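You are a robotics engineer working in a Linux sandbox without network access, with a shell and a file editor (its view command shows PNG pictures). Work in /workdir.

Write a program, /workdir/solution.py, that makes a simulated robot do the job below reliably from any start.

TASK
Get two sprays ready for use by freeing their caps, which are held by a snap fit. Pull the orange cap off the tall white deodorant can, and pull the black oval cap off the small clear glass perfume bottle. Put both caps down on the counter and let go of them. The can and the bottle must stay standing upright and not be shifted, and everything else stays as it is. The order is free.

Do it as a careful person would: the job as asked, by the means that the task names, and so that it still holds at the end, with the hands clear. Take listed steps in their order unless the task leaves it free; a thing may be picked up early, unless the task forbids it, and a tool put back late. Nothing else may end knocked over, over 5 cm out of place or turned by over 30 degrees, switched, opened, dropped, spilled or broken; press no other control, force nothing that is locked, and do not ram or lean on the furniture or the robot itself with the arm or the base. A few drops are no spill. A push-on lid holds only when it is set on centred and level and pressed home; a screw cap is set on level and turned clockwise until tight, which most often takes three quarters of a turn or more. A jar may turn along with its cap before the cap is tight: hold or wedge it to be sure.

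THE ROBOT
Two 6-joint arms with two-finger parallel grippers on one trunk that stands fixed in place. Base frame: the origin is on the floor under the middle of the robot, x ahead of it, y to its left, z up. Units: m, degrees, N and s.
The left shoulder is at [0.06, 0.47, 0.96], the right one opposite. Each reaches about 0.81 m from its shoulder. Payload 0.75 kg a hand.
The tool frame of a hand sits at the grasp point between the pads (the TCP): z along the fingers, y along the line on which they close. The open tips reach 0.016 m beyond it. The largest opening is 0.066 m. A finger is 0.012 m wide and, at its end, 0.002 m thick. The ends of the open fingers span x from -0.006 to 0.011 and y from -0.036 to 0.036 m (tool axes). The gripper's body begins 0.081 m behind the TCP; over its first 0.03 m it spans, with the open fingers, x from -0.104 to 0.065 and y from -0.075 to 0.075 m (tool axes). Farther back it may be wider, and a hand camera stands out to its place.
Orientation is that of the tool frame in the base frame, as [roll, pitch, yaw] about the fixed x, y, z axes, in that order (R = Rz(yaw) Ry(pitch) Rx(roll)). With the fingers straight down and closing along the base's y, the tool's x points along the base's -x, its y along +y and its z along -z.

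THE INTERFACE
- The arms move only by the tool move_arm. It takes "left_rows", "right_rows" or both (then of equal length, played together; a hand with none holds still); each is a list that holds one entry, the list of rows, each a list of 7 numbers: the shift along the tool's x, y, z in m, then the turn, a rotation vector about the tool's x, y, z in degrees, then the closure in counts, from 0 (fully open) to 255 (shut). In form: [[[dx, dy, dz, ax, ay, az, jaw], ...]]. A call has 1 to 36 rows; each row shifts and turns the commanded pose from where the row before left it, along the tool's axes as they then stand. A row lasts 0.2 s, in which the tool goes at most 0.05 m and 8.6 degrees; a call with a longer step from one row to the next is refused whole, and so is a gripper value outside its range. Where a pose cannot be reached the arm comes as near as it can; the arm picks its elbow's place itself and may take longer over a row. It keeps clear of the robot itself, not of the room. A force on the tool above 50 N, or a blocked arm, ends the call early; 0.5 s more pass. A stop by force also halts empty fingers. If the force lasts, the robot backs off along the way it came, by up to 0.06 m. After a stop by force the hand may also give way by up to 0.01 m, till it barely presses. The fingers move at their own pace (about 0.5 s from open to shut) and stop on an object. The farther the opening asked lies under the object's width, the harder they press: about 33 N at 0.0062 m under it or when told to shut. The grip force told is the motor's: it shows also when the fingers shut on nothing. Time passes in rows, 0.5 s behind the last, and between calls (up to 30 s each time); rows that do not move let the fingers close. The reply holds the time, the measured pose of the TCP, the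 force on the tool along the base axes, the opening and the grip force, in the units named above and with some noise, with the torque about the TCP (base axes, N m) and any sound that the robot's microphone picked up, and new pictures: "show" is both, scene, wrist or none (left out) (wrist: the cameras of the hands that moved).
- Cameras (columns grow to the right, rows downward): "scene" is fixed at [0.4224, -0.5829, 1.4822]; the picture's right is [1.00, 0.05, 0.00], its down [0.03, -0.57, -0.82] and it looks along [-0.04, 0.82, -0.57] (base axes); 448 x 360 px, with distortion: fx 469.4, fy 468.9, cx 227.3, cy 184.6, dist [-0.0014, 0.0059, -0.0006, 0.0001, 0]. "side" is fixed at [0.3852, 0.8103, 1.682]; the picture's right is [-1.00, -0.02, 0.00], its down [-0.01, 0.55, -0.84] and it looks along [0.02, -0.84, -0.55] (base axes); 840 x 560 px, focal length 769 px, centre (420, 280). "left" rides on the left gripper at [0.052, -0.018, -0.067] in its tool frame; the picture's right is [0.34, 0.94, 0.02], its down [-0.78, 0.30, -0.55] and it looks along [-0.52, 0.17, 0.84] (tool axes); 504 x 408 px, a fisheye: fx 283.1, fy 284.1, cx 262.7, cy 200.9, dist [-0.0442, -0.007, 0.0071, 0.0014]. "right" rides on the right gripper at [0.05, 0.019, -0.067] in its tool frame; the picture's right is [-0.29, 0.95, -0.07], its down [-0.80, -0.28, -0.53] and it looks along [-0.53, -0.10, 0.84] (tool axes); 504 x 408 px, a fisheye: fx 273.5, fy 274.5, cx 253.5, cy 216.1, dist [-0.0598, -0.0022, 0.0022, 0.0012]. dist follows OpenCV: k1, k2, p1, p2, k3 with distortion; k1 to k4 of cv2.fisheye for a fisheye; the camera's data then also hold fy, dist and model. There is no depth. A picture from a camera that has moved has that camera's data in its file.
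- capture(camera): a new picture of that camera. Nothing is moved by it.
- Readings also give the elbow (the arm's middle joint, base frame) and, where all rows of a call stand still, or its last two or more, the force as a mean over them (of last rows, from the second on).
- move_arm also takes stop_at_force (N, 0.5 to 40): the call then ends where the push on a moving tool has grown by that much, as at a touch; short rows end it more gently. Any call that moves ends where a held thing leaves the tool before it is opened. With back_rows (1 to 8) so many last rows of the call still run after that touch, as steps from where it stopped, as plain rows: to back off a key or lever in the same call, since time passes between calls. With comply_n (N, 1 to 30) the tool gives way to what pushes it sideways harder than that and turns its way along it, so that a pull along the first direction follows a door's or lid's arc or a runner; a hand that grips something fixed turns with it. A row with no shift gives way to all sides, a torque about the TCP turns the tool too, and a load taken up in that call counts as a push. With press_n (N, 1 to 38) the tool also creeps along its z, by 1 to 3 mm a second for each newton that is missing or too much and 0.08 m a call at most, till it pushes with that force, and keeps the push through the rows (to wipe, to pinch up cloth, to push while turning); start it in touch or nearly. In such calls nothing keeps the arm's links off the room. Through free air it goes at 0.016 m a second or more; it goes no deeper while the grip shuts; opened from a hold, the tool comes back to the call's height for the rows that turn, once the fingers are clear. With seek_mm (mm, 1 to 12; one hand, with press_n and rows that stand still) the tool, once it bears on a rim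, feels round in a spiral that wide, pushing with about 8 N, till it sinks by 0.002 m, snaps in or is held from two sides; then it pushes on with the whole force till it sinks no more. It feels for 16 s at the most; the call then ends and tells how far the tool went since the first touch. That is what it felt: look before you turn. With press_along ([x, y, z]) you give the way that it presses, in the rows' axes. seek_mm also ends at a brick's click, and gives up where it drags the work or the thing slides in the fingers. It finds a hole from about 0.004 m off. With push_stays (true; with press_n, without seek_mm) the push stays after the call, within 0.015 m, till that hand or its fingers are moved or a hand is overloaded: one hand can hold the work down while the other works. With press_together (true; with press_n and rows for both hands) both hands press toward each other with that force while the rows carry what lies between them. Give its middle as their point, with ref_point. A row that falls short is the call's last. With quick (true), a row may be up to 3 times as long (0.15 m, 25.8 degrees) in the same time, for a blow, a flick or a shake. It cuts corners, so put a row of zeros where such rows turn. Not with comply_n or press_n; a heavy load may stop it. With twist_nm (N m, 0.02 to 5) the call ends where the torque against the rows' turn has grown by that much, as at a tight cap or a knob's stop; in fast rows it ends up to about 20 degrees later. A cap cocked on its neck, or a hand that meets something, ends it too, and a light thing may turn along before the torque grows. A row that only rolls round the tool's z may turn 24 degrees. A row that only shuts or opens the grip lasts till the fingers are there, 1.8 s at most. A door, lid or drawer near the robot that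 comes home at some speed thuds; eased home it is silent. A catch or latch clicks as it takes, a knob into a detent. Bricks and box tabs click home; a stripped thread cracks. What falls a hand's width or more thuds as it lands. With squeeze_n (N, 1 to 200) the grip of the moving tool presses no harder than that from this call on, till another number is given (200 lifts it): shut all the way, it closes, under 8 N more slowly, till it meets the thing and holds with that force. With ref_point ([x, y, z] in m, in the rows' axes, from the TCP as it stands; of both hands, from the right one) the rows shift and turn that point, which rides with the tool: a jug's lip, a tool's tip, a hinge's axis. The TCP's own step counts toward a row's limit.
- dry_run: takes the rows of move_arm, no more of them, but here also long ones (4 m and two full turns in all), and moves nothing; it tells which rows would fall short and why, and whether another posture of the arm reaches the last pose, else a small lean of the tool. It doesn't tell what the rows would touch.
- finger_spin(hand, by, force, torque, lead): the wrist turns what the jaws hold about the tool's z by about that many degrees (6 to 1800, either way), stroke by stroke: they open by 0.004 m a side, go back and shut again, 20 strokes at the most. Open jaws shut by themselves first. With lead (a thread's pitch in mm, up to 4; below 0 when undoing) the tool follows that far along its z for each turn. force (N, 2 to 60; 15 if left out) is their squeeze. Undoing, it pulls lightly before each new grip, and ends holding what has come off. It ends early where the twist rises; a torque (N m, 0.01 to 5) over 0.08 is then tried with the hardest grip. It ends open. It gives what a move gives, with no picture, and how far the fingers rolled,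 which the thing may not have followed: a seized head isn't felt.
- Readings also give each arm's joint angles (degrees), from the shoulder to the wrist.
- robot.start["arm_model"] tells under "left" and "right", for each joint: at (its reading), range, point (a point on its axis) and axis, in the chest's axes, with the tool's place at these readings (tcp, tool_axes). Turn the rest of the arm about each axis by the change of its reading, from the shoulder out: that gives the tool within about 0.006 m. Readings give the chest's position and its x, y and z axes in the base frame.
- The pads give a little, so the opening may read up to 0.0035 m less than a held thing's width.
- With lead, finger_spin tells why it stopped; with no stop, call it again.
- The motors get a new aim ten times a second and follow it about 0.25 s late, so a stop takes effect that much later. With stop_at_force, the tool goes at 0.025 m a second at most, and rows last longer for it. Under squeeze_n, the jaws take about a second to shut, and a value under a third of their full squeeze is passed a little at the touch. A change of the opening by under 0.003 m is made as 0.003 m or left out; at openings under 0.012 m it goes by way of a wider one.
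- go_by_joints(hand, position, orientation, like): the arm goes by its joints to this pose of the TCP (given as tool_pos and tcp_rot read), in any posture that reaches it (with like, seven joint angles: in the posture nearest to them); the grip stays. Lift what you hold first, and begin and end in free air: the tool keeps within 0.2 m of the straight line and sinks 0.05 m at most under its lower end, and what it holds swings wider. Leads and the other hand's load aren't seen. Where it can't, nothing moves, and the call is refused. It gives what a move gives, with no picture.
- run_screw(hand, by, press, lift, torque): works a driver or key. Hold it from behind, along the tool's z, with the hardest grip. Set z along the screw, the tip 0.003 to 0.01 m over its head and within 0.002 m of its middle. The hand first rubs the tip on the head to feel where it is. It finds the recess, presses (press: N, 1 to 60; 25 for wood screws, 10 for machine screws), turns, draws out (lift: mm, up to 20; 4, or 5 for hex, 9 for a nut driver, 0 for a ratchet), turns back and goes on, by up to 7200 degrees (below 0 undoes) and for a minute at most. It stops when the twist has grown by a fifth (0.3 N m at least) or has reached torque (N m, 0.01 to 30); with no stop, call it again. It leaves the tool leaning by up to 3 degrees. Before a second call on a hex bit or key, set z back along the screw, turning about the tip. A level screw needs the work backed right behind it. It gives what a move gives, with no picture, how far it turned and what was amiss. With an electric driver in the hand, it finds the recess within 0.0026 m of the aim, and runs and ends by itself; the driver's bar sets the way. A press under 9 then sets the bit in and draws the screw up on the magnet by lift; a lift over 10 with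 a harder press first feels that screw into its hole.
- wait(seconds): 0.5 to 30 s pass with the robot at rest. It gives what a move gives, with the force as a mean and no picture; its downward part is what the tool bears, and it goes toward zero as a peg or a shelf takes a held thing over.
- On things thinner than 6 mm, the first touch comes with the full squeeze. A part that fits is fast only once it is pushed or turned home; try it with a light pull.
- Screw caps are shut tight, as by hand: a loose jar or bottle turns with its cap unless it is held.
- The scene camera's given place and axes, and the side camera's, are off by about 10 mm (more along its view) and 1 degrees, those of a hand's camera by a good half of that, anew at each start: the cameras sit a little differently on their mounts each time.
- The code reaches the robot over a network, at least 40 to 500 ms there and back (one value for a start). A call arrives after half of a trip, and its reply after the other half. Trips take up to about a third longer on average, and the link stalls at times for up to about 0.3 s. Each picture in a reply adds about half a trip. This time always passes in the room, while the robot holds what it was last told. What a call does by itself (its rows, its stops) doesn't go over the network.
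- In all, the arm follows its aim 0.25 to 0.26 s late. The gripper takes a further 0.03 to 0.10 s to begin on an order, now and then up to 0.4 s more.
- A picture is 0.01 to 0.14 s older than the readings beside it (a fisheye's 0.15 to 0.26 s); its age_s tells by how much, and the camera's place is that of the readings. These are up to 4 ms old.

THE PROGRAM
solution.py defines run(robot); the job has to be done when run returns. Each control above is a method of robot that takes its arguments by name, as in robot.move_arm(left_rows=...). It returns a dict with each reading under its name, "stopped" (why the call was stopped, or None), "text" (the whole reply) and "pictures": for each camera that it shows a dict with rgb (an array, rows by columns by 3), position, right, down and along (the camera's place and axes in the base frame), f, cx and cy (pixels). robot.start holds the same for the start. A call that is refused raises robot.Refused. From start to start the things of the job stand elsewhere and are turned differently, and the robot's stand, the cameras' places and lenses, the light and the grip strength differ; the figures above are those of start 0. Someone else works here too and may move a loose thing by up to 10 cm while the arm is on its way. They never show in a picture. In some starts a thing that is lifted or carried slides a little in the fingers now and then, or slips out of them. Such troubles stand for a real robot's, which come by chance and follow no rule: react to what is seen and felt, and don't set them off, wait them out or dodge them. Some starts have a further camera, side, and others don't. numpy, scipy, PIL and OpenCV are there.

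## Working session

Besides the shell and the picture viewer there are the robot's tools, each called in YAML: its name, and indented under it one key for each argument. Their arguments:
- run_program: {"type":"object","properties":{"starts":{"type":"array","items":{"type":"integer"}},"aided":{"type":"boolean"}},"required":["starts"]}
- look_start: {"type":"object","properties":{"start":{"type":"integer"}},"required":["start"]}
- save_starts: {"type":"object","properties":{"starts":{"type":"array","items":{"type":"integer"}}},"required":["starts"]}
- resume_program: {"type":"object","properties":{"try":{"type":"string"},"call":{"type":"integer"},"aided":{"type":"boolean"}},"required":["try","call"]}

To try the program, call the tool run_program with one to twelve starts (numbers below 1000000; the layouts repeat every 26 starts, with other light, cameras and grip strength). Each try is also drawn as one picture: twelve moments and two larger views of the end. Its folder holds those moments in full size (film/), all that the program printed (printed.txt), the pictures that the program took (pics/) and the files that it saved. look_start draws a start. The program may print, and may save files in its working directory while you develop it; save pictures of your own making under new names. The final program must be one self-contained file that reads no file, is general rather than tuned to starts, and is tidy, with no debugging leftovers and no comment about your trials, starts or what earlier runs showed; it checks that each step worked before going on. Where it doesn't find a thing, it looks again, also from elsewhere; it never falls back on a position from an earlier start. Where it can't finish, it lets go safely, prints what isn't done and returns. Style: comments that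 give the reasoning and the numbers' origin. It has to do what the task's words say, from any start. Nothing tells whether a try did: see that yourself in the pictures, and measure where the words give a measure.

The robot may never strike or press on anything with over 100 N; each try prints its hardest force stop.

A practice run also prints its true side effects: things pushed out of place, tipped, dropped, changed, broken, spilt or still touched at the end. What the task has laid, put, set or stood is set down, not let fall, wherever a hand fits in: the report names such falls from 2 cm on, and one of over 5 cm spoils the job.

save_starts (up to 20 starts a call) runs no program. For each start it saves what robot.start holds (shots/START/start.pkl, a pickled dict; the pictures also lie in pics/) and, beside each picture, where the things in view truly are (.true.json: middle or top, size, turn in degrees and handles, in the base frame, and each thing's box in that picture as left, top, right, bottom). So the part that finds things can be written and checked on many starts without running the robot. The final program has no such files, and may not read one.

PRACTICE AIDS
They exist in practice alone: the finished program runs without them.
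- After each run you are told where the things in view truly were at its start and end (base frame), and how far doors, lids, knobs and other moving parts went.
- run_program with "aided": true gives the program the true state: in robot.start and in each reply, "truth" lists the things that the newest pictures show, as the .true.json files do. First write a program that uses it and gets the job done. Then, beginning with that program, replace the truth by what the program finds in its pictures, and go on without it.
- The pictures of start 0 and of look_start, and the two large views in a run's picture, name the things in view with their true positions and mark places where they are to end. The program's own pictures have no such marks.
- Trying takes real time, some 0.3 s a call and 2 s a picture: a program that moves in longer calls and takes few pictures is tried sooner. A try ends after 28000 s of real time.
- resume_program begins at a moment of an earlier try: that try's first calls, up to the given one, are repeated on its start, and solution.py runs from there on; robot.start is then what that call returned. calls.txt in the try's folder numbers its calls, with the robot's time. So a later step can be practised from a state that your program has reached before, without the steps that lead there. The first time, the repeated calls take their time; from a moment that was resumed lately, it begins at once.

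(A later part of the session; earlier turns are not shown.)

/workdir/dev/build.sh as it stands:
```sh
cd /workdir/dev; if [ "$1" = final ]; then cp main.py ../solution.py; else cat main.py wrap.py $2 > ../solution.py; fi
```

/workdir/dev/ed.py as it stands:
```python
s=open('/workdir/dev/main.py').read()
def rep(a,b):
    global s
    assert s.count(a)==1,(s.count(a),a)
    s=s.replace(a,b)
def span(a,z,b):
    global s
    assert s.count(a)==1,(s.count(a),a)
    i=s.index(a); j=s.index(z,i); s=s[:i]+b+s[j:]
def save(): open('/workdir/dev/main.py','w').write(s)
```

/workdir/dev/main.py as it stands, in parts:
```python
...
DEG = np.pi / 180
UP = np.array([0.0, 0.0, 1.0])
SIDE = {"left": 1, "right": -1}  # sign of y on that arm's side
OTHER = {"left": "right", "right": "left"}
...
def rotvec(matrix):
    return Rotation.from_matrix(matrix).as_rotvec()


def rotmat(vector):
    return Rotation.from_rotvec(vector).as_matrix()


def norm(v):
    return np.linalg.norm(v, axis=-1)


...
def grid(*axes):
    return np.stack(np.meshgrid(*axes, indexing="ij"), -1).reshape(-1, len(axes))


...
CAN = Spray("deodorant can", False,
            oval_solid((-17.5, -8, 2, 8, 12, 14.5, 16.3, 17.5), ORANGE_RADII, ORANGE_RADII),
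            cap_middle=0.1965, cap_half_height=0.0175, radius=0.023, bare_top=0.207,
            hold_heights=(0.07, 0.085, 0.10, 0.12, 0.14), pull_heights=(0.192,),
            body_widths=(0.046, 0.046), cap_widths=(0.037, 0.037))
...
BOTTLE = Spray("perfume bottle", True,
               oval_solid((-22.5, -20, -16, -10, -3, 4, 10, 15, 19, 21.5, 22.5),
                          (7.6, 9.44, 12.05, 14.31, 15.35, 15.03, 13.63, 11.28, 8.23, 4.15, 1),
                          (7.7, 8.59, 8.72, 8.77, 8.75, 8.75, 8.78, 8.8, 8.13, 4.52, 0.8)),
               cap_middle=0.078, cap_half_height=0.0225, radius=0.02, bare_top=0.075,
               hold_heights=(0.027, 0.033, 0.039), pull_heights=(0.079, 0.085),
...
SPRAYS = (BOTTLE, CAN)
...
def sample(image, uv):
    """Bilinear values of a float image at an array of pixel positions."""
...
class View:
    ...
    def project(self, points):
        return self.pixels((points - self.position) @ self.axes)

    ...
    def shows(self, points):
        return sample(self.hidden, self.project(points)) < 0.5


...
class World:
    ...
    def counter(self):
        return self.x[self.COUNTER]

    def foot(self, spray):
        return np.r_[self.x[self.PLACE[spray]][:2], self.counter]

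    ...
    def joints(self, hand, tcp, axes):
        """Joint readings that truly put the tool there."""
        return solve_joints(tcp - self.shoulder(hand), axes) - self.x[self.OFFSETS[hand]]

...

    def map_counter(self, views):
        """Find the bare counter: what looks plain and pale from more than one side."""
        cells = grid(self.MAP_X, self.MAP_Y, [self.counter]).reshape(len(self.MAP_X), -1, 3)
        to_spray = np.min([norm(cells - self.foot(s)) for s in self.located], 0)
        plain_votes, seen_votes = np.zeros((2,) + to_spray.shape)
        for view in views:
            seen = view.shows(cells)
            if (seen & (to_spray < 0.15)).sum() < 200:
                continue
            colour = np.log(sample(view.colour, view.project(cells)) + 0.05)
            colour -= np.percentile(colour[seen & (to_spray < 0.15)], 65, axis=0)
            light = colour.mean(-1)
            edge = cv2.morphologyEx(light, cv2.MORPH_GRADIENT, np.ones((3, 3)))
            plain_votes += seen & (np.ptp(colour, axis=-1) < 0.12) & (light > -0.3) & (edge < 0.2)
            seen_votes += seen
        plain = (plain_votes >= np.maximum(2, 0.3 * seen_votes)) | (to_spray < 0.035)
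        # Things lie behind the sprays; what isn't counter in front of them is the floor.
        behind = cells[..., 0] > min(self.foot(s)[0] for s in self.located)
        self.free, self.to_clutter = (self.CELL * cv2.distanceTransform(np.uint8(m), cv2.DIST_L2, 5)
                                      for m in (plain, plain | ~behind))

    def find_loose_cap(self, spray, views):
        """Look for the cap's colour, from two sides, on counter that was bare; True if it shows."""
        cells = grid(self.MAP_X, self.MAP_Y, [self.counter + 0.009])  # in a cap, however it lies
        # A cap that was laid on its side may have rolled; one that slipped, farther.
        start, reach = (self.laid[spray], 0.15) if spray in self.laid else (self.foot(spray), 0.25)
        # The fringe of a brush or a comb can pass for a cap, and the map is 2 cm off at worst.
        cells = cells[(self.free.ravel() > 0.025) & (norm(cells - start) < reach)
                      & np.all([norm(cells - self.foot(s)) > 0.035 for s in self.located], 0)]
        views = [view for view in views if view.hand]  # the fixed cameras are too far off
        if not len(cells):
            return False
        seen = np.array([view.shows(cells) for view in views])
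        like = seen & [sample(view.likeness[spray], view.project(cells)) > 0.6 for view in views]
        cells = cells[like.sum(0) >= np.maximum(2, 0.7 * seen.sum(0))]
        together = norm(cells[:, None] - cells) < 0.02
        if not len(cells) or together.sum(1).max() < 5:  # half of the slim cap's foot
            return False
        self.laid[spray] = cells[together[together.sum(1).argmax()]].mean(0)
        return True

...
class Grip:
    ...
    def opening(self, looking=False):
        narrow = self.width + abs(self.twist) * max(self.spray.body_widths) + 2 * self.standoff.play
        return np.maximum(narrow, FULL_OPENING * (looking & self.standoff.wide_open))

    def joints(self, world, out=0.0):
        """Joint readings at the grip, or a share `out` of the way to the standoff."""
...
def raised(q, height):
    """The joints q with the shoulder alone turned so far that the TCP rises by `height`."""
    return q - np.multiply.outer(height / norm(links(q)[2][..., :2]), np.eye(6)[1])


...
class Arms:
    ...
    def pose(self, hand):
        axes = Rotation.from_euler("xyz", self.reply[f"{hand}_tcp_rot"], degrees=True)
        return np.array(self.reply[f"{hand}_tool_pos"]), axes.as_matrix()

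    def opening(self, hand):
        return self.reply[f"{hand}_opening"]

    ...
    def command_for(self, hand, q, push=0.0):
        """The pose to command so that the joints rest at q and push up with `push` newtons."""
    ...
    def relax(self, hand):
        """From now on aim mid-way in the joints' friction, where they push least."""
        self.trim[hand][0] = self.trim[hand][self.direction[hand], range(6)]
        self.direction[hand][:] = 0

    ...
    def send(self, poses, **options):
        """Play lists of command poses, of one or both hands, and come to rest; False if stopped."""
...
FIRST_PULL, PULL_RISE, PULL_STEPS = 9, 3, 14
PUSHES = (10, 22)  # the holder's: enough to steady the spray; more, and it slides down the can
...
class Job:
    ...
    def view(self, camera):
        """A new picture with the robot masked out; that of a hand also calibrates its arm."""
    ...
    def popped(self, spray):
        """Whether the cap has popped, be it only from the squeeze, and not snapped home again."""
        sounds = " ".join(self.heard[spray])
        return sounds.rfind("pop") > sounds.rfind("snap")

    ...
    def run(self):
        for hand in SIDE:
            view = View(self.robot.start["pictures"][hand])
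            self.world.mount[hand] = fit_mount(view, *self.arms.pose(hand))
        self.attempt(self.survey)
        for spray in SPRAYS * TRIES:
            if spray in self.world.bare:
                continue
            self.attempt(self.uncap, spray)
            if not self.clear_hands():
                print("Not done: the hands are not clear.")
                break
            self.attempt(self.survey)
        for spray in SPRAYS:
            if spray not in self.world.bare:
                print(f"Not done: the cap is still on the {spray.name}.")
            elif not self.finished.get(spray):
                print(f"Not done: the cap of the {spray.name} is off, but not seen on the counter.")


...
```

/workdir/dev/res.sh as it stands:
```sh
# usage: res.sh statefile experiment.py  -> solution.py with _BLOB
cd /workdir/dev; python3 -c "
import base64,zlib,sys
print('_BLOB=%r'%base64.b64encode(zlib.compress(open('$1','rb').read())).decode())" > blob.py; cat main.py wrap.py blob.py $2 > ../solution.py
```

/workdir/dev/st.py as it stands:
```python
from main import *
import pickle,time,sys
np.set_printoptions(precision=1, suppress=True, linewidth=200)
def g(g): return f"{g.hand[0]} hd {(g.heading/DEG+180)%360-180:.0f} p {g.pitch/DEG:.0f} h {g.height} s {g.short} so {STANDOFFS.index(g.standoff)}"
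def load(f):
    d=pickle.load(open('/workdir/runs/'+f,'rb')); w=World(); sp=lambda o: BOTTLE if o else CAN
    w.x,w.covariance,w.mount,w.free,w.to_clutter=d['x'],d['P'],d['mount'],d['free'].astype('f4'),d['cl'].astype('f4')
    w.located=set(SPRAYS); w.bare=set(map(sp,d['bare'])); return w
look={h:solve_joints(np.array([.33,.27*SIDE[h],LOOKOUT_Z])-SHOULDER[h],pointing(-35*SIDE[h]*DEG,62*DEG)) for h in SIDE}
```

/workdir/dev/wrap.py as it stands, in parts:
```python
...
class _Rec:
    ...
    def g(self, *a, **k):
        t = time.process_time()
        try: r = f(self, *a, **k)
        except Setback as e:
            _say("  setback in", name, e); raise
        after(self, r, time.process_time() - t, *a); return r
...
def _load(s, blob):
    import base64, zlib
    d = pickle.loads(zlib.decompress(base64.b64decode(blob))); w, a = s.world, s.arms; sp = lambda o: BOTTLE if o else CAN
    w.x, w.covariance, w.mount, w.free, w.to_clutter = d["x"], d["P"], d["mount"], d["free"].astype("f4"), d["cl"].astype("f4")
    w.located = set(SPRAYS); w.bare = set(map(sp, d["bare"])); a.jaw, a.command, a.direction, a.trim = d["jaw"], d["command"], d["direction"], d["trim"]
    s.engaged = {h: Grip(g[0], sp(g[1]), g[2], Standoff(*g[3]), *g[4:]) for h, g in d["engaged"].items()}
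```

```bash
cd /workdir/dev; sh build.sh dev; cat > t6.py <<'E'
from st import *
import types,glob,re,os,copy
from multiprocessing import Pool
def one(d):
    t=open(d+'/dbg.txt').read(); L=pickle.load(open(d+'/log.pkl','rb')); name=os.path.basename(d)
    sv=[int(x) for x in re.findall(r'#(\d+) survey',t)]; puts=[(int(a),np.array(b.split(),float)/1e3) for a,b in re.findall(r'#(\d+) put \[([^\]]*)\]',t)]
    o=[name]
    for prev,n in zip(sv,sv[1:]):
        took=[int(x) for x in re.findall(r'#(\d+) took',t) if prev<int(x)<n]
        if not took: continue
        w=load(f'{name}/state{took[-1]}.pkl'); sp=CAN if BOTTLE in w.bare else BOTTLE
        J=Job(types.SimpleNamespace(start=L[0][2])); J.world=w; V=[]
        for k in range(took[-1],n+1):
            if L[k][0]=='capture':
                J.robot.capture=lambda camera: L[k][2]; V.append(J.view(L[k][1]['camera']))
            else: J.arms.reply=L[k][2]
        p=[b for a,b in puts if prev<a<n]; r=[]
        for vs in (V[:2],V):
            w.laid={sp:p[0]} if p else {}
            r.append(w.find_loose_cap(sp,vs)); e=w.laid.get(sp)
            if sp is BOTTLE:
                w.laid={}; 
                if w.find_loose_cap(CAN,vs): r.append(('FALSE orange',w.laid[CAN]*1e3))
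                if p and e is not None:
                    f=w.free.copy(); w.free=np.where(norm(grid(w.MAP_X,w.MAP_Y)-e[:2]).reshape(f.shape)<.06,0,f); w.laid={}
                    if w.find_loose_cap(sp,vs): r.append(('FALSE black',w.laid[sp]*1e3))
                    w.free=f
        o.append((sp.name[:4],bool(p),r))
    return o
if __name__=='__main__':
    for o in Pool(6).imap(one,sorted(sum([glob.glob('/workdir/runs/'+p) for p in sys.argv[1:]],[]))): print(*o)
E
OMP_NUM_THREADS=1 python3 t6.py '048*' '051*' '052*'
```

```text
048_start2082 ('perf', True, [True, True]) ('deod', True, [True, True])
048_start2099 ('perf', True, [True, True]) ('deod', True, [True, True])
048_start2106 ('perf', True, [True, True, ('FALSE orange', array([690. , 159.3, 873.6]))]) ('deod', True, [True, True])
048_start2107 ('perf', True, [False, True]) ('deod', True, [False, True])
048_start2108 ('perf', True, [True, True]) ('deod', True, [False, True])
048_start2109 ('perf', True, [True, True]) ('deod', False, [False, False]) ('deod', False, [False, False]) ('deod', True, [True, True])
048_start2113 ('perf', True, [True, True]) ('deod', True, [True, True])
048_start2114 ('perf', True, [True, True]) ('deod', True, [False, True])
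048_start2116 ('perf', True, [True, True]) ('deod', True, [True, True])
048_start2117 ('perf', True, [True, True]) ('deod', True, [True, True])
048_start2122 ('perf', True, [True, True]) ('deod', True, [True, True])
048_start2145 ('perf', True, [True, True]) ('deod', True, [True, True])
051_start3016 ('perf', True, [True, True]) ('deod', True, [True, True])
051_start3017 ('perf', True, [True, True]) ('deod', True, [True, True])
051_start3018 ('perf', True, [True, True]) ('deod', True, [True, True])
051_start3019 ('perf', True, [True, True]) ('deod', True, [True, True])
051_start3020 ('perf', True, [True, True]) ('deod', True, [True, True])
051_start3021 ('perf', True, [True, True]) ('deod', True, [False, True])
051_start3022 ('perf', True, [True, True]) ('deod', True, [True, True])
051_start3023 ('perf', True, [False, True]) ('deod', True, [True, True])
051_start3024 ('perf', True, [False, True]) ('deod', True, [False, True])
051_start3025 ('perf', True, [True, True]) ('deod', True, [True, True])
051_start3026 ('perf', True, [False, True]) ('deod', True, [True, True])
051_start3027 ('perf', True, [True, True]) ('deod', True, [False, True])
052_start3028 ('perf', True, [True, True])
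052_start3029 ('perf', True, [False, False]) ('deod', True, [False, True])
052_start3030 ('perf', True, [True, True, ('FALSE orange', array([621.4,  40.5, 867. ]))]) ('deod', False, [False, False]) ('deod', False, [False, False]) ('deod', True, [True, True])
052_start3031 ('perf', True, [True, True]) ('deod', True, [True, True])
052_start3032 ('perf', True, [True, True]) ('deod', True, [True, True])
052_start3033 ('perf', True, [True, True]) ('deod', True, [False, True])
052_start3034 ('perf', True, [True, True]) ('deod', True, [True, True])
052_start3035 ('perf', True, [True, True]) ('deod', True, [True, True])
052_start3036 ('perf', False, [False, False]) ('deod', True, [True, True])
052_start3037 ('perf', True, [True, True]) ('deod', True, [True, True])
052_start3038 ('perf', True, [False, True]) ('deod', True, [True, True])
052_start3039 ('perf', True, [True, True]) ('deod', True, [True, True])
```

```bash
cd /workdir/dev; for v in 0.015 0.02; do sed -i "s/self.free.ravel() > 0.0[0-9]*/self.free.ravel() > $v/" main.py; echo $v; OMP_NUM_THREADS=1 python3 t6.py '048*' '051*' '052*' | grep "FALSE\|False, False\])\|False, \[True" | cut -c1-170; done
```

```text
0.015
048_start2106 ('perf', True, [True, ('FALSE orange', array([606.3,  20. , 873.6])), ('FALSE black', array([659.2, -61.5, 873.6])), True, ('FALSE orange', array([692.7, 15
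048_start2109 ('perf', True, [True, True]) ('deod', False, [False, False]) ('deod', False, [False, False]) ('deod', True, [True, True])
051_start3027 ('perf', True, [True, ('FALSE black', array([606. ,  27. , 870.6])), True, ('FALSE black', array([642.5, -95.6, 870.6]))]) ('deod', True, [False, True])
052_start3028 ('perf', True, [True, True, ('FALSE black', array([644. , -10. , 877.9]))])
052_start3030 ('perf', True, [True, True, ('FALSE orange', array([623.3,  31.7, 867. ])), ('FALSE black', array([624.5,  22.5, 867. ]))]) ('deod', False, [False, False]) 
052_start3036 ('perf', False, [False, False]) ('deod', True, [True, True])
0.02
048_start2106 ('perf', True, [True, ('FALSE orange', array([607. ,  24. , 873.6])), ('FALSE black', array([661.7, -60.8, 873.6])), True, ('FALSE orange', array([692. , 15
048_start2109 ('perf', True, [True, True]) ('deod', False, [False, False]) ('deod', False, [False, False]) ('deod', True, [True, True])
052_start3030 ('perf', True, [True, True, ('FALSE orange', array([623.6,  33.3, 867. ])), ('FALSE black', array([626.,  24., 867.]))]) ('deod', False, [False, False]) ('d
052_start3036 ('perf', False, [False, False]) ('deod', True, [True, True])
```

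```bash
cd /workdir/dev; python3 - <<'E'
from ed import *
rep('''    def map_counter(self, views):
''','''    def cap_coloured(self, spray, views, cells):
        """Whether this cap's colour shows, from two sides, just over these points of the counter."""
        cells = cells + 0.009 * UP  # in a cap, however it lies
        views = [view for view in views if view.hand]  # the fixed cameras are too far off
        seen = np.array([view.shows(cells) for view in views])
        like = seen & [sample(view.likeness[spray], view.project(cells)) > 0.6 for view in views]
        return like.sum(0) >= np.maximum(2, 0.7 * seen.sum(0))

    def map_counter(self, views):
''')
rep('''        plain = (plain_votes >= np.maximum(2, 0.3 * seen_votes)) | (to_spray < 0.035)
''','''        for spray in SPRAYS:
            plain_votes[self.cap_coloured(spray, views, cells)] = 0  # could pass for a cap later
        plain = (plain_votes >= np.maximum(2, 0.3 * seen_votes)) | (to_spray < 0.035)
''')
span('''        """Look for the cap's colour, from two sides, on''','''        together = norm(''','''        """Look for the cap's colour on counter that was bare for 2 cm around; True if it shows."""
        cells = grid(self.MAP_X, self.MAP_Y, [self.counter])
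        # A cap that was laid on its side may have rolled; one that slipped, farther.
        start, reach = (self.laid[spray], 0.15) if spray in self.laid else (self.foot(spray), 0.3)
        cells = cells[(self.free.ravel() > 0.02) & (norm(cells - start) < reach)
                      & np.all([norm(cells - self.foot(s)) > 0.035 for s in self.located], 0)
                      & self.cap_coloured(spray, views, cells)]
''')
rep("Whether this cap's colour shows, from two sides, just over these points of the counter.","Whether this cap's colour shows, from two sides, at these points of the counter.")
save()
s=open('t6.py').read()
s=s.replace("        J=Job(types.SimpleNamespace(start=L[0][2])); J.world=w; V=[]\n","""        J=Job(types.SimpleNamespace(start=L[0][2])); J.world=load(f'{name}/state{prev}.pkl'); V=[]
        for k in range(max([0]+[int(x) for x in re.findall(r'#(\\d+) took',t) if int(x)<prev]),prev+1):
            if L[k][0]=='capture':
                J.robot.capture=lambda camera: L[k][2]; V.append(J.view(L[k][1]['camera']))
            else: J.arms.reply=L[k][2]
        J.world.map_counter(V); o.append(round(float((J.world.free>.06).sum()/(w.free>.06).sum()),2)); w.free=J.world.free
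        J.world=w; V=[]
""")
open('t6.py','w').write(s)
E
awk 'length>100' main.py; OMP_NUM_THREADS=1 python3 t6.py '048*' '051*' '052*' | cut -c1-170 | sed "s/True/T/g; s/False/F/g"
```

```text
048_start2082 1.11 ('perf', T, [T, T]) 1.01 ('deod', T, [T, T])
048_start2099 1.0 ('perf', T, [T, T]) 1.01 ('deod', T, [T, T])
048_start2106 0.93 ('perf', T, [T, T]) 0.99 ('deod', T, [T, T])
048_start2107 1.14 ('perf', T, [F, T]) 0.99 ('deod', T, [F, T])
048_start2108 0.99 ('perf', T, [T, T]) 1.0 ('deod', T, [F, T])
048_start2109 0.9 ('perf', T, [T, T]) 1.0 ('deod', F, [F, F]) 1.01 ('deod', F, [F, F]) 1.01 ('deod', T, [T, T])
048_start2113 0.9 ('perf', T, [T, T]) 0.97 ('deod', T, [T, T])
048_start2114 1.06 ('perf', T, [T, T]) 1.0 ('deod', T, [F, T])
048_start2116 1.0 ('perf', T, [T, T]) 0.99 ('deod', T, [T, T])
048_start2117 0.99 ('perf', T, [T, T]) 0.99 ('deod', T, [T, T])
048_start2122 0.97 ('perf', T, [T, T]) 0.99 ('deod', T, [T, T])
048_start2145 1.02 ('perf', T, [T, T]) 0.96 ('deod', T, [T, T])
051_start3016 0.96 ('perf', T, [T, T]) 1.01 ('deod', T, [T, T])
051_start3017 0.77 ('perf', T, [T, T]) 0.99 ('deod', T, [T, T])
051_start3018 1.03 ('perf', T, [T, T]) 1.01 ('deod', T, [T, T])
051_start3019 0.93 ('perf', T, [T, T]) 1.0 ('deod', T, [T, T])
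051_start3020 0.98 ('perf', T, [T, T]) 1.0 ('deod', T, [T, T])
051_start3021 0.9 ('perf', T, [T, T]) 1.0 ('deod', T, [F, T])
051_start3022 0.98 ('perf', T, [T, T]) 1.0 ('deod', T, [T, T])
051_start3023 1.01 ('perf', T, [F, T]) 1.0 ('deod', T, [T, T])
051_start3024 0.97 ('perf', T, [F, T]) 1.03 ('deod', T, [F, T])
051_start3025 1.17 ('perf', T, [T, T]) 1.01 ('deod', T, [T, T])
051_start3026 1.02 ('perf', T, [F, T]) 1.08 ('deod', T, [T, T])
051_start3027 0.96 ('perf', T, [T, T]) 1.0 ('deod', T, [F, T])
052_start3028 1.04 ('perf', T, [T, T])
052_start3029 1.02 ('perf', T, [T, T]) 1.0 ('deod', T, [F, T])
052_start3030 0.89 ('perf', T, [T, T]) 0.98 ('deod', F, [F, F]) 0.98 ('deod', F, [F, F]) 0.98 ('deod', T, [T, T])
052_start3031 0.98 ('perf', T, [T, T]) 1.0 ('deod', T, [T, T])
052_start3032 0.95 ('perf', T, [T, T]) 1.0 ('deod', T, [T, T])
052_start3033 0.99 ('perf', T, [T, T]) 1.0 ('deod', T, [F, T])
052_start3034 1.0 ('perf', T, [T, T]) 0.98 ('deod', T, [T, T])
052_start3035 0.95 ('perf', T, [T, T]) 0.98 ('deod', T, [T, T])
052_start3036 0.9 ('perf', F, [F, F]) 1.0 ('deod', T, [T, T])
052_start3037 1.0 ('perf', T, [T, T]) 0.99 ('deod', T, [T, T])
052_start3038 0.96 ('perf', T, [F, T]) 0.95 ('deod', T, [T, T])
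052_start3039 0.94 ('perf', T, [T, T]) 1.01 ('deod', T, [T, T])
```

```bash
cd /workdir/dev; cp main.py main_v7.py; ls ../runs/052_start3030/*.pkl | tr '\n' ' '; cat > x_c.py <<'E'
import inspect,textwrap
def _x(self):
    _load(self, _BLOB); w, arms = self.world, self.arms
    grip = [g for g in self.engaged.values() if g.pulling][0]
    arms.heard = self.heard[grip.spray]
    puller, holder = grip.hand, OTHER[grip.hand]
    gripped = {h: arms.joints(h) for h in SIDE}; p0 = {h: arms.pose(h) for h in SIDE}
    widths = {h: arms.opening(h) for h in SIDE}
    height = arms.pose(puller)[0][2]
    arms.relax(puller)
    slid, force = 0.0, F0
    for step in range(PULL_STEPS):
        push = np.clip(0.6 * force + 3, *PUSHES)
        tcp, axes = arms.command_for(puller, raised(gripped[puller], slid), force)
        c = CANT(step)
        cant = SIDE[puller] * c * DEG * np.cross(axes[:, 1], UP)
        arms.send({holder: [arms.command_for(holder, gripped[holder], -push)], puller: [(tcp, rotmat(cant) @ axes)]})
        print(force, c, *[f"{(arms.pose(h)[0]-p0[h][0])*1e3}" for h in (puller, holder)], f"{norm(rotvec(arms.pose(puller)[1]@p0[puller][1].T))/DEG:.1f}", arms.opening(puller), arms.reply[puller+"_grip_force"], arms.reply[puller+"_force"][2], arms.reply.get("heard") or "")
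        if self.popped(grip.spray): break
        slip = arms.pose(puller)[0][2] - height - slid
        slid += slip
        if slid + slip > 0.016 or any(arms.opening(h) < widths[h] - 0.0035 for h in SIDE): break
        force += PULL_RISE * (slip < 0.002)
Job.run = _x
F0 = 6
CANT = lambda s: min(12, 6 + 3 * s)
E
sh res.sh /workdir/runs/052_start3030/state104.pkl x_c.py
```

```text
../runs/052_start3030/log.pkl ../runs/052_start3030/state104.pkl ../runs/052_start3030/state12.pkl ../runs/052_start3030/state127.pkl ../runs/052_start3030/state145.pkl ../runs/052_start3030/state152.pkl ../runs/052_start3030/state177.pkl ../runs/052_start3030/state195.pkl ../runs/052_start3030/state201.pkl ../runs/052_start3030/state227.pkl ../runs/052_start3030/state37.pkl ../runs/052_start3030/state45.pkl ../runs/052_start3030/state73.pkl ../runs/052_start3030/state96.pkl 
```

resume_program:
  try: "052_start3030"
  call: 104

```text
start 3030: the program ran to its end; ended at 199 s after 2 calls; force stops 0; side effects: deodorant is still touched; deodorant/cap is still touched; picture: runs/057_start3030/film.png
truly, at the start (base frame, m): deodorant can middle [0.524, 0.12, 0.951], turned 163.0 degrees; small perfume bottle middle [0.477, -0.178, 0.887], turned -85.0 degrees; black perfume cap middle [0.477, -0.178, 0.934], turned -85.0 degrees; deodorant cap middle [0.524, 0.12, 1.053], turned 163.0 degrees
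truly, at the end (base frame, m): deodorant can middle [0.525, 0.121, 0.951], turned 163.0 degrees; small perfume bottle middle [0.479, -0.177, 0.887], turned -84.0 degrees; deodorant cap middle [0.528, 0.119, 1.059], turned 169.0 degrees; nail brush middle [0.736, 0.182, 0.873], turned -98.0 degrees; black perfume cap middle [0.428, -0.081, 0.865], turned -144.0 degrees; hairbrush middle [0.646, -0.062, 0.876], turned -74.0 degrees; top vanity drawer middle [0.64, 0.235, 0.74], slid to 0.0 (shut 0.0, open 0.575); dryer switch middle [0.848, 0.194, 0.899], slid to -0.0 (shut 0.0, open 0.016); hair dryer middle [0.822, 0.142, 0.885], turned -152.0 degrees; comb middle [0.776, -0.106, 0.858], turned -94.0 degrees; second vanity drawer middle [0.64, 0.235, 0.604], slid to 0.0 (shut 0.0, open 0.575); hair dryer cord middle [0.806, 0.371, 0.869]
truly, parts that move: top vanity drawer slides from 0 (shut) to 575 (open) mm: 0 at the start, 0 to 0 on the way, 0 at the end; left vanity cupboard door turns from 0 (shut) to 108 (open) degrees: 0 at the start, 0 to 0 on the way, 0 at the end; second vanity drawer slides from 0 (shut) to 575 (open) mm: 0 at the start, 0 to 0 on the way, 0 at the end; dryer switch slides from 0 (shut) to 16 (open) mm: -0 at the start, -0 to -0 on the way, -0 at the end
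6 6 [-0.8 -1.7  1.1] [ 0.1 -0.1  0. ] 4.9 0.0375 20.1 -11.8 
9 9 [ 0.2 -1.7  7.7] [ 0.   0.  -0.2] 9.0 0.0363 17.3 -6.1 pop
```

```bash
cd /workdir/dev; sh res.sh /workdir/runs/048_start2109/state114.pkl x_c.py
```

```text
(no output)
```

resume_program:
  try: "048_start2109"
  call: 114

```text
start 2109: the program ran to its end; ended at 256 s after 11 calls; force stops 0; side effects: deodorant is still touched; deodorant/cap is still touched; picture: runs/058_start2109/film.png
truly, at the start (base frame, m): deodorant can middle [0.588, 0.136, 0.956], turned -55.0 degrees; small perfume bottle middle [0.526, -0.128, 0.893], turned -87.0 degrees; black perfume cap middle [0.526, -0.128, 0.94], turned -87.0 degrees; deodorant cap middle [0.588, 0.136, 1.059], turned -55.0 degrees
truly, at the end (base frame, m): deodorant can middle [0.599, 0.126, 0.957], turned -57.0 degrees; small perfume bottle middle [0.529, -0.131, 0.893], turned -87.0 degrees; deodorant cap middle [0.599, 0.12, 1.06], turned -58.0 degrees; nail brush middle [0.638, 0.23, 0.879], turned -83.0 degrees; hairbrush middle [0.701, 0.009, 0.882], turned -91.0 degrees; black perfume cap middle [0.489, -0.037, 0.871], turned -157.0 degrees; small perfume button middle [0.529, -0.131, 0.931], slid to -0.0 (shut 0.0, open 0.003); comb middle [0.809, -0.042, 0.864], turned -72.0 degrees; hair dryer middle [0.845, 0.198, 0.891], turned -152.0 degrees; dryer switch middle [0.871, 0.25, 0.905], slid to -0.0 (shut 0.0, open 0.016); toothbrush button middle [0.943, -0.041, 0.972], slid to -0.0 (shut 0.0, open 0.002); electric toothbrush middle [0.958, -0.041, 0.956], turned -90.0 degrees; green brush head middle [0.956, -0.041, 1.061], turned -90.0 degrees; hair dryer cord middle [0.831, 0.439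, 0.876]; yellow sponge middle [0.686, -0.269, 0.875]; lid middle [0.786, -0.26, 0.91], turned -90.0 degrees
truly, parts that move: small perfume button slides from 0 (shut) to 3 (open) mm: -0 at the start, -0 to -0 on the way, -0 at the end; dryer switch slides from 0 (shut) to 16 (open) mm: -0 at the start, -0 to -0 on the way, -0 at the end; toothbrush button slides from 0 (shut) to 2 (open) mm: -0 at the start, -0 to -0 on the way, -0 at the end
6 6 [ 0.4 -0.9  1.8] [ 0.5 -0.4  0.1] 4.7 0.0365 32.1 -9.0 
9 9 [-0.4 -2.3  2.9] [ 0.2 -0.6  0.3] 7.5 0.0367 31.8 -9.1 
12 12 [-1.6 -5.1  4.3] [ 0.8 -0.8  1.4] 10.5 0.0367 31.8 -7.3 
15 12 [-2.  -5.1  3.9] [ 0.7 -0.8  1.1] 10.6 0.0367 31.6 -16.9 
18 12 [-2.  -5.2  3.8] [ 0.3 -0.6  0.9] 10.5 0.0367 31.7 -15.6 
21 12 [-1.9 -6.4  4.5] [ 1.2 -2.   0.9] 10.7 0.0365 31.4 -13.5 
24 12 [-2.  -7.3  5.1] [ 1.7 -3.5  1.1] 10.9 0.0363 31.1 -26.6 
27 12 [-0.6 -8.5  9.8] [ 4.  -5.3  0.8] 11.2 0.034 31.0 -14.1 
27 12 [-0.5 -8.6  9.8] [ 4.1 -5.4  0.8] 11.2 0.034 31.3 -24.1 
30 12 [ 0.1 -8.4 10.7] [ 4.7 -6.   0.8] 11.3 0.0338 29.9 -19.7 
33 12 [ 1.4 -9.6 14. ] [ 7.4 -8.8  0.8] 11.7 0.0309 27.2 -20.0
```

```bash
cd /workdir/dev; cat build.sh; wc -l main.py; cat x_c.py
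```

```text
cd /workdir/dev; if [ "$1" = final ]; then cp main.py ../solution.py; else cat main.py wrap.py $2 > ../solution.py; fi
1410 main.py
import inspect,textwrap
def _x(self):
    _load(self, _BLOB); w, arms = self.world, self.arms
    grip = [g for g in self.engaged.values() if g.pulling][0]
    arms.heard = self.heard[grip.spray]
    puller, holder = grip.hand, OTHER[grip.hand]
    gripped = {h: arms.joints(h) for h in SIDE}; p0 = {h: arms.pose(h) for h in SIDE}
    widths = {h: arms.opening(h) for h in SIDE}
    height = arms.pose(puller)[0][2]
    arms.relax(puller)
    slid, force = 0.0, F0
    for step in range(PULL_STEPS):
        push = np.clip(0.6 * force + 3, *PUSHES)
        tcp, axes = arms.command_for(puller, raised(gripped[puller], slid), force)
        c = CANT(step)
        cant = SIDE[puller] * c * DEG * np.cross(axes[:, 1], UP)
        arms.send({holder: [arms.command_for(holder, gripped[holder], -push)], puller: [(tcp, rotmat(cant) @ axes)]})
        print(force, c, *[f"{(arms.pose(h)[0]-p0[h][0])*1e3}" for h in (puller, holder)], f"{norm(rotvec(arms.pose(puller)[1]@p0[puller][1].T))/DEG:.1f}", arms.opening(puller), arms.reply[puller+"_grip_force"], arms.reply[puller+"_force"][2], arms.reply.get("heard") or "")
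        if self.popped(grip.spray): break
        slip = arms.pose(puller)[0][2] - height - slid
        slid += slip
        if slid + slip > 0.016 or any(arms.opening(h) < widths[h] - 0.0035 for h in SIDE): break
        force += PULL_RISE * (slip < 0.002)
Job.run = _x
F0 = 6
CANT = lambda s: min(12, 6 + 3 * s)
```

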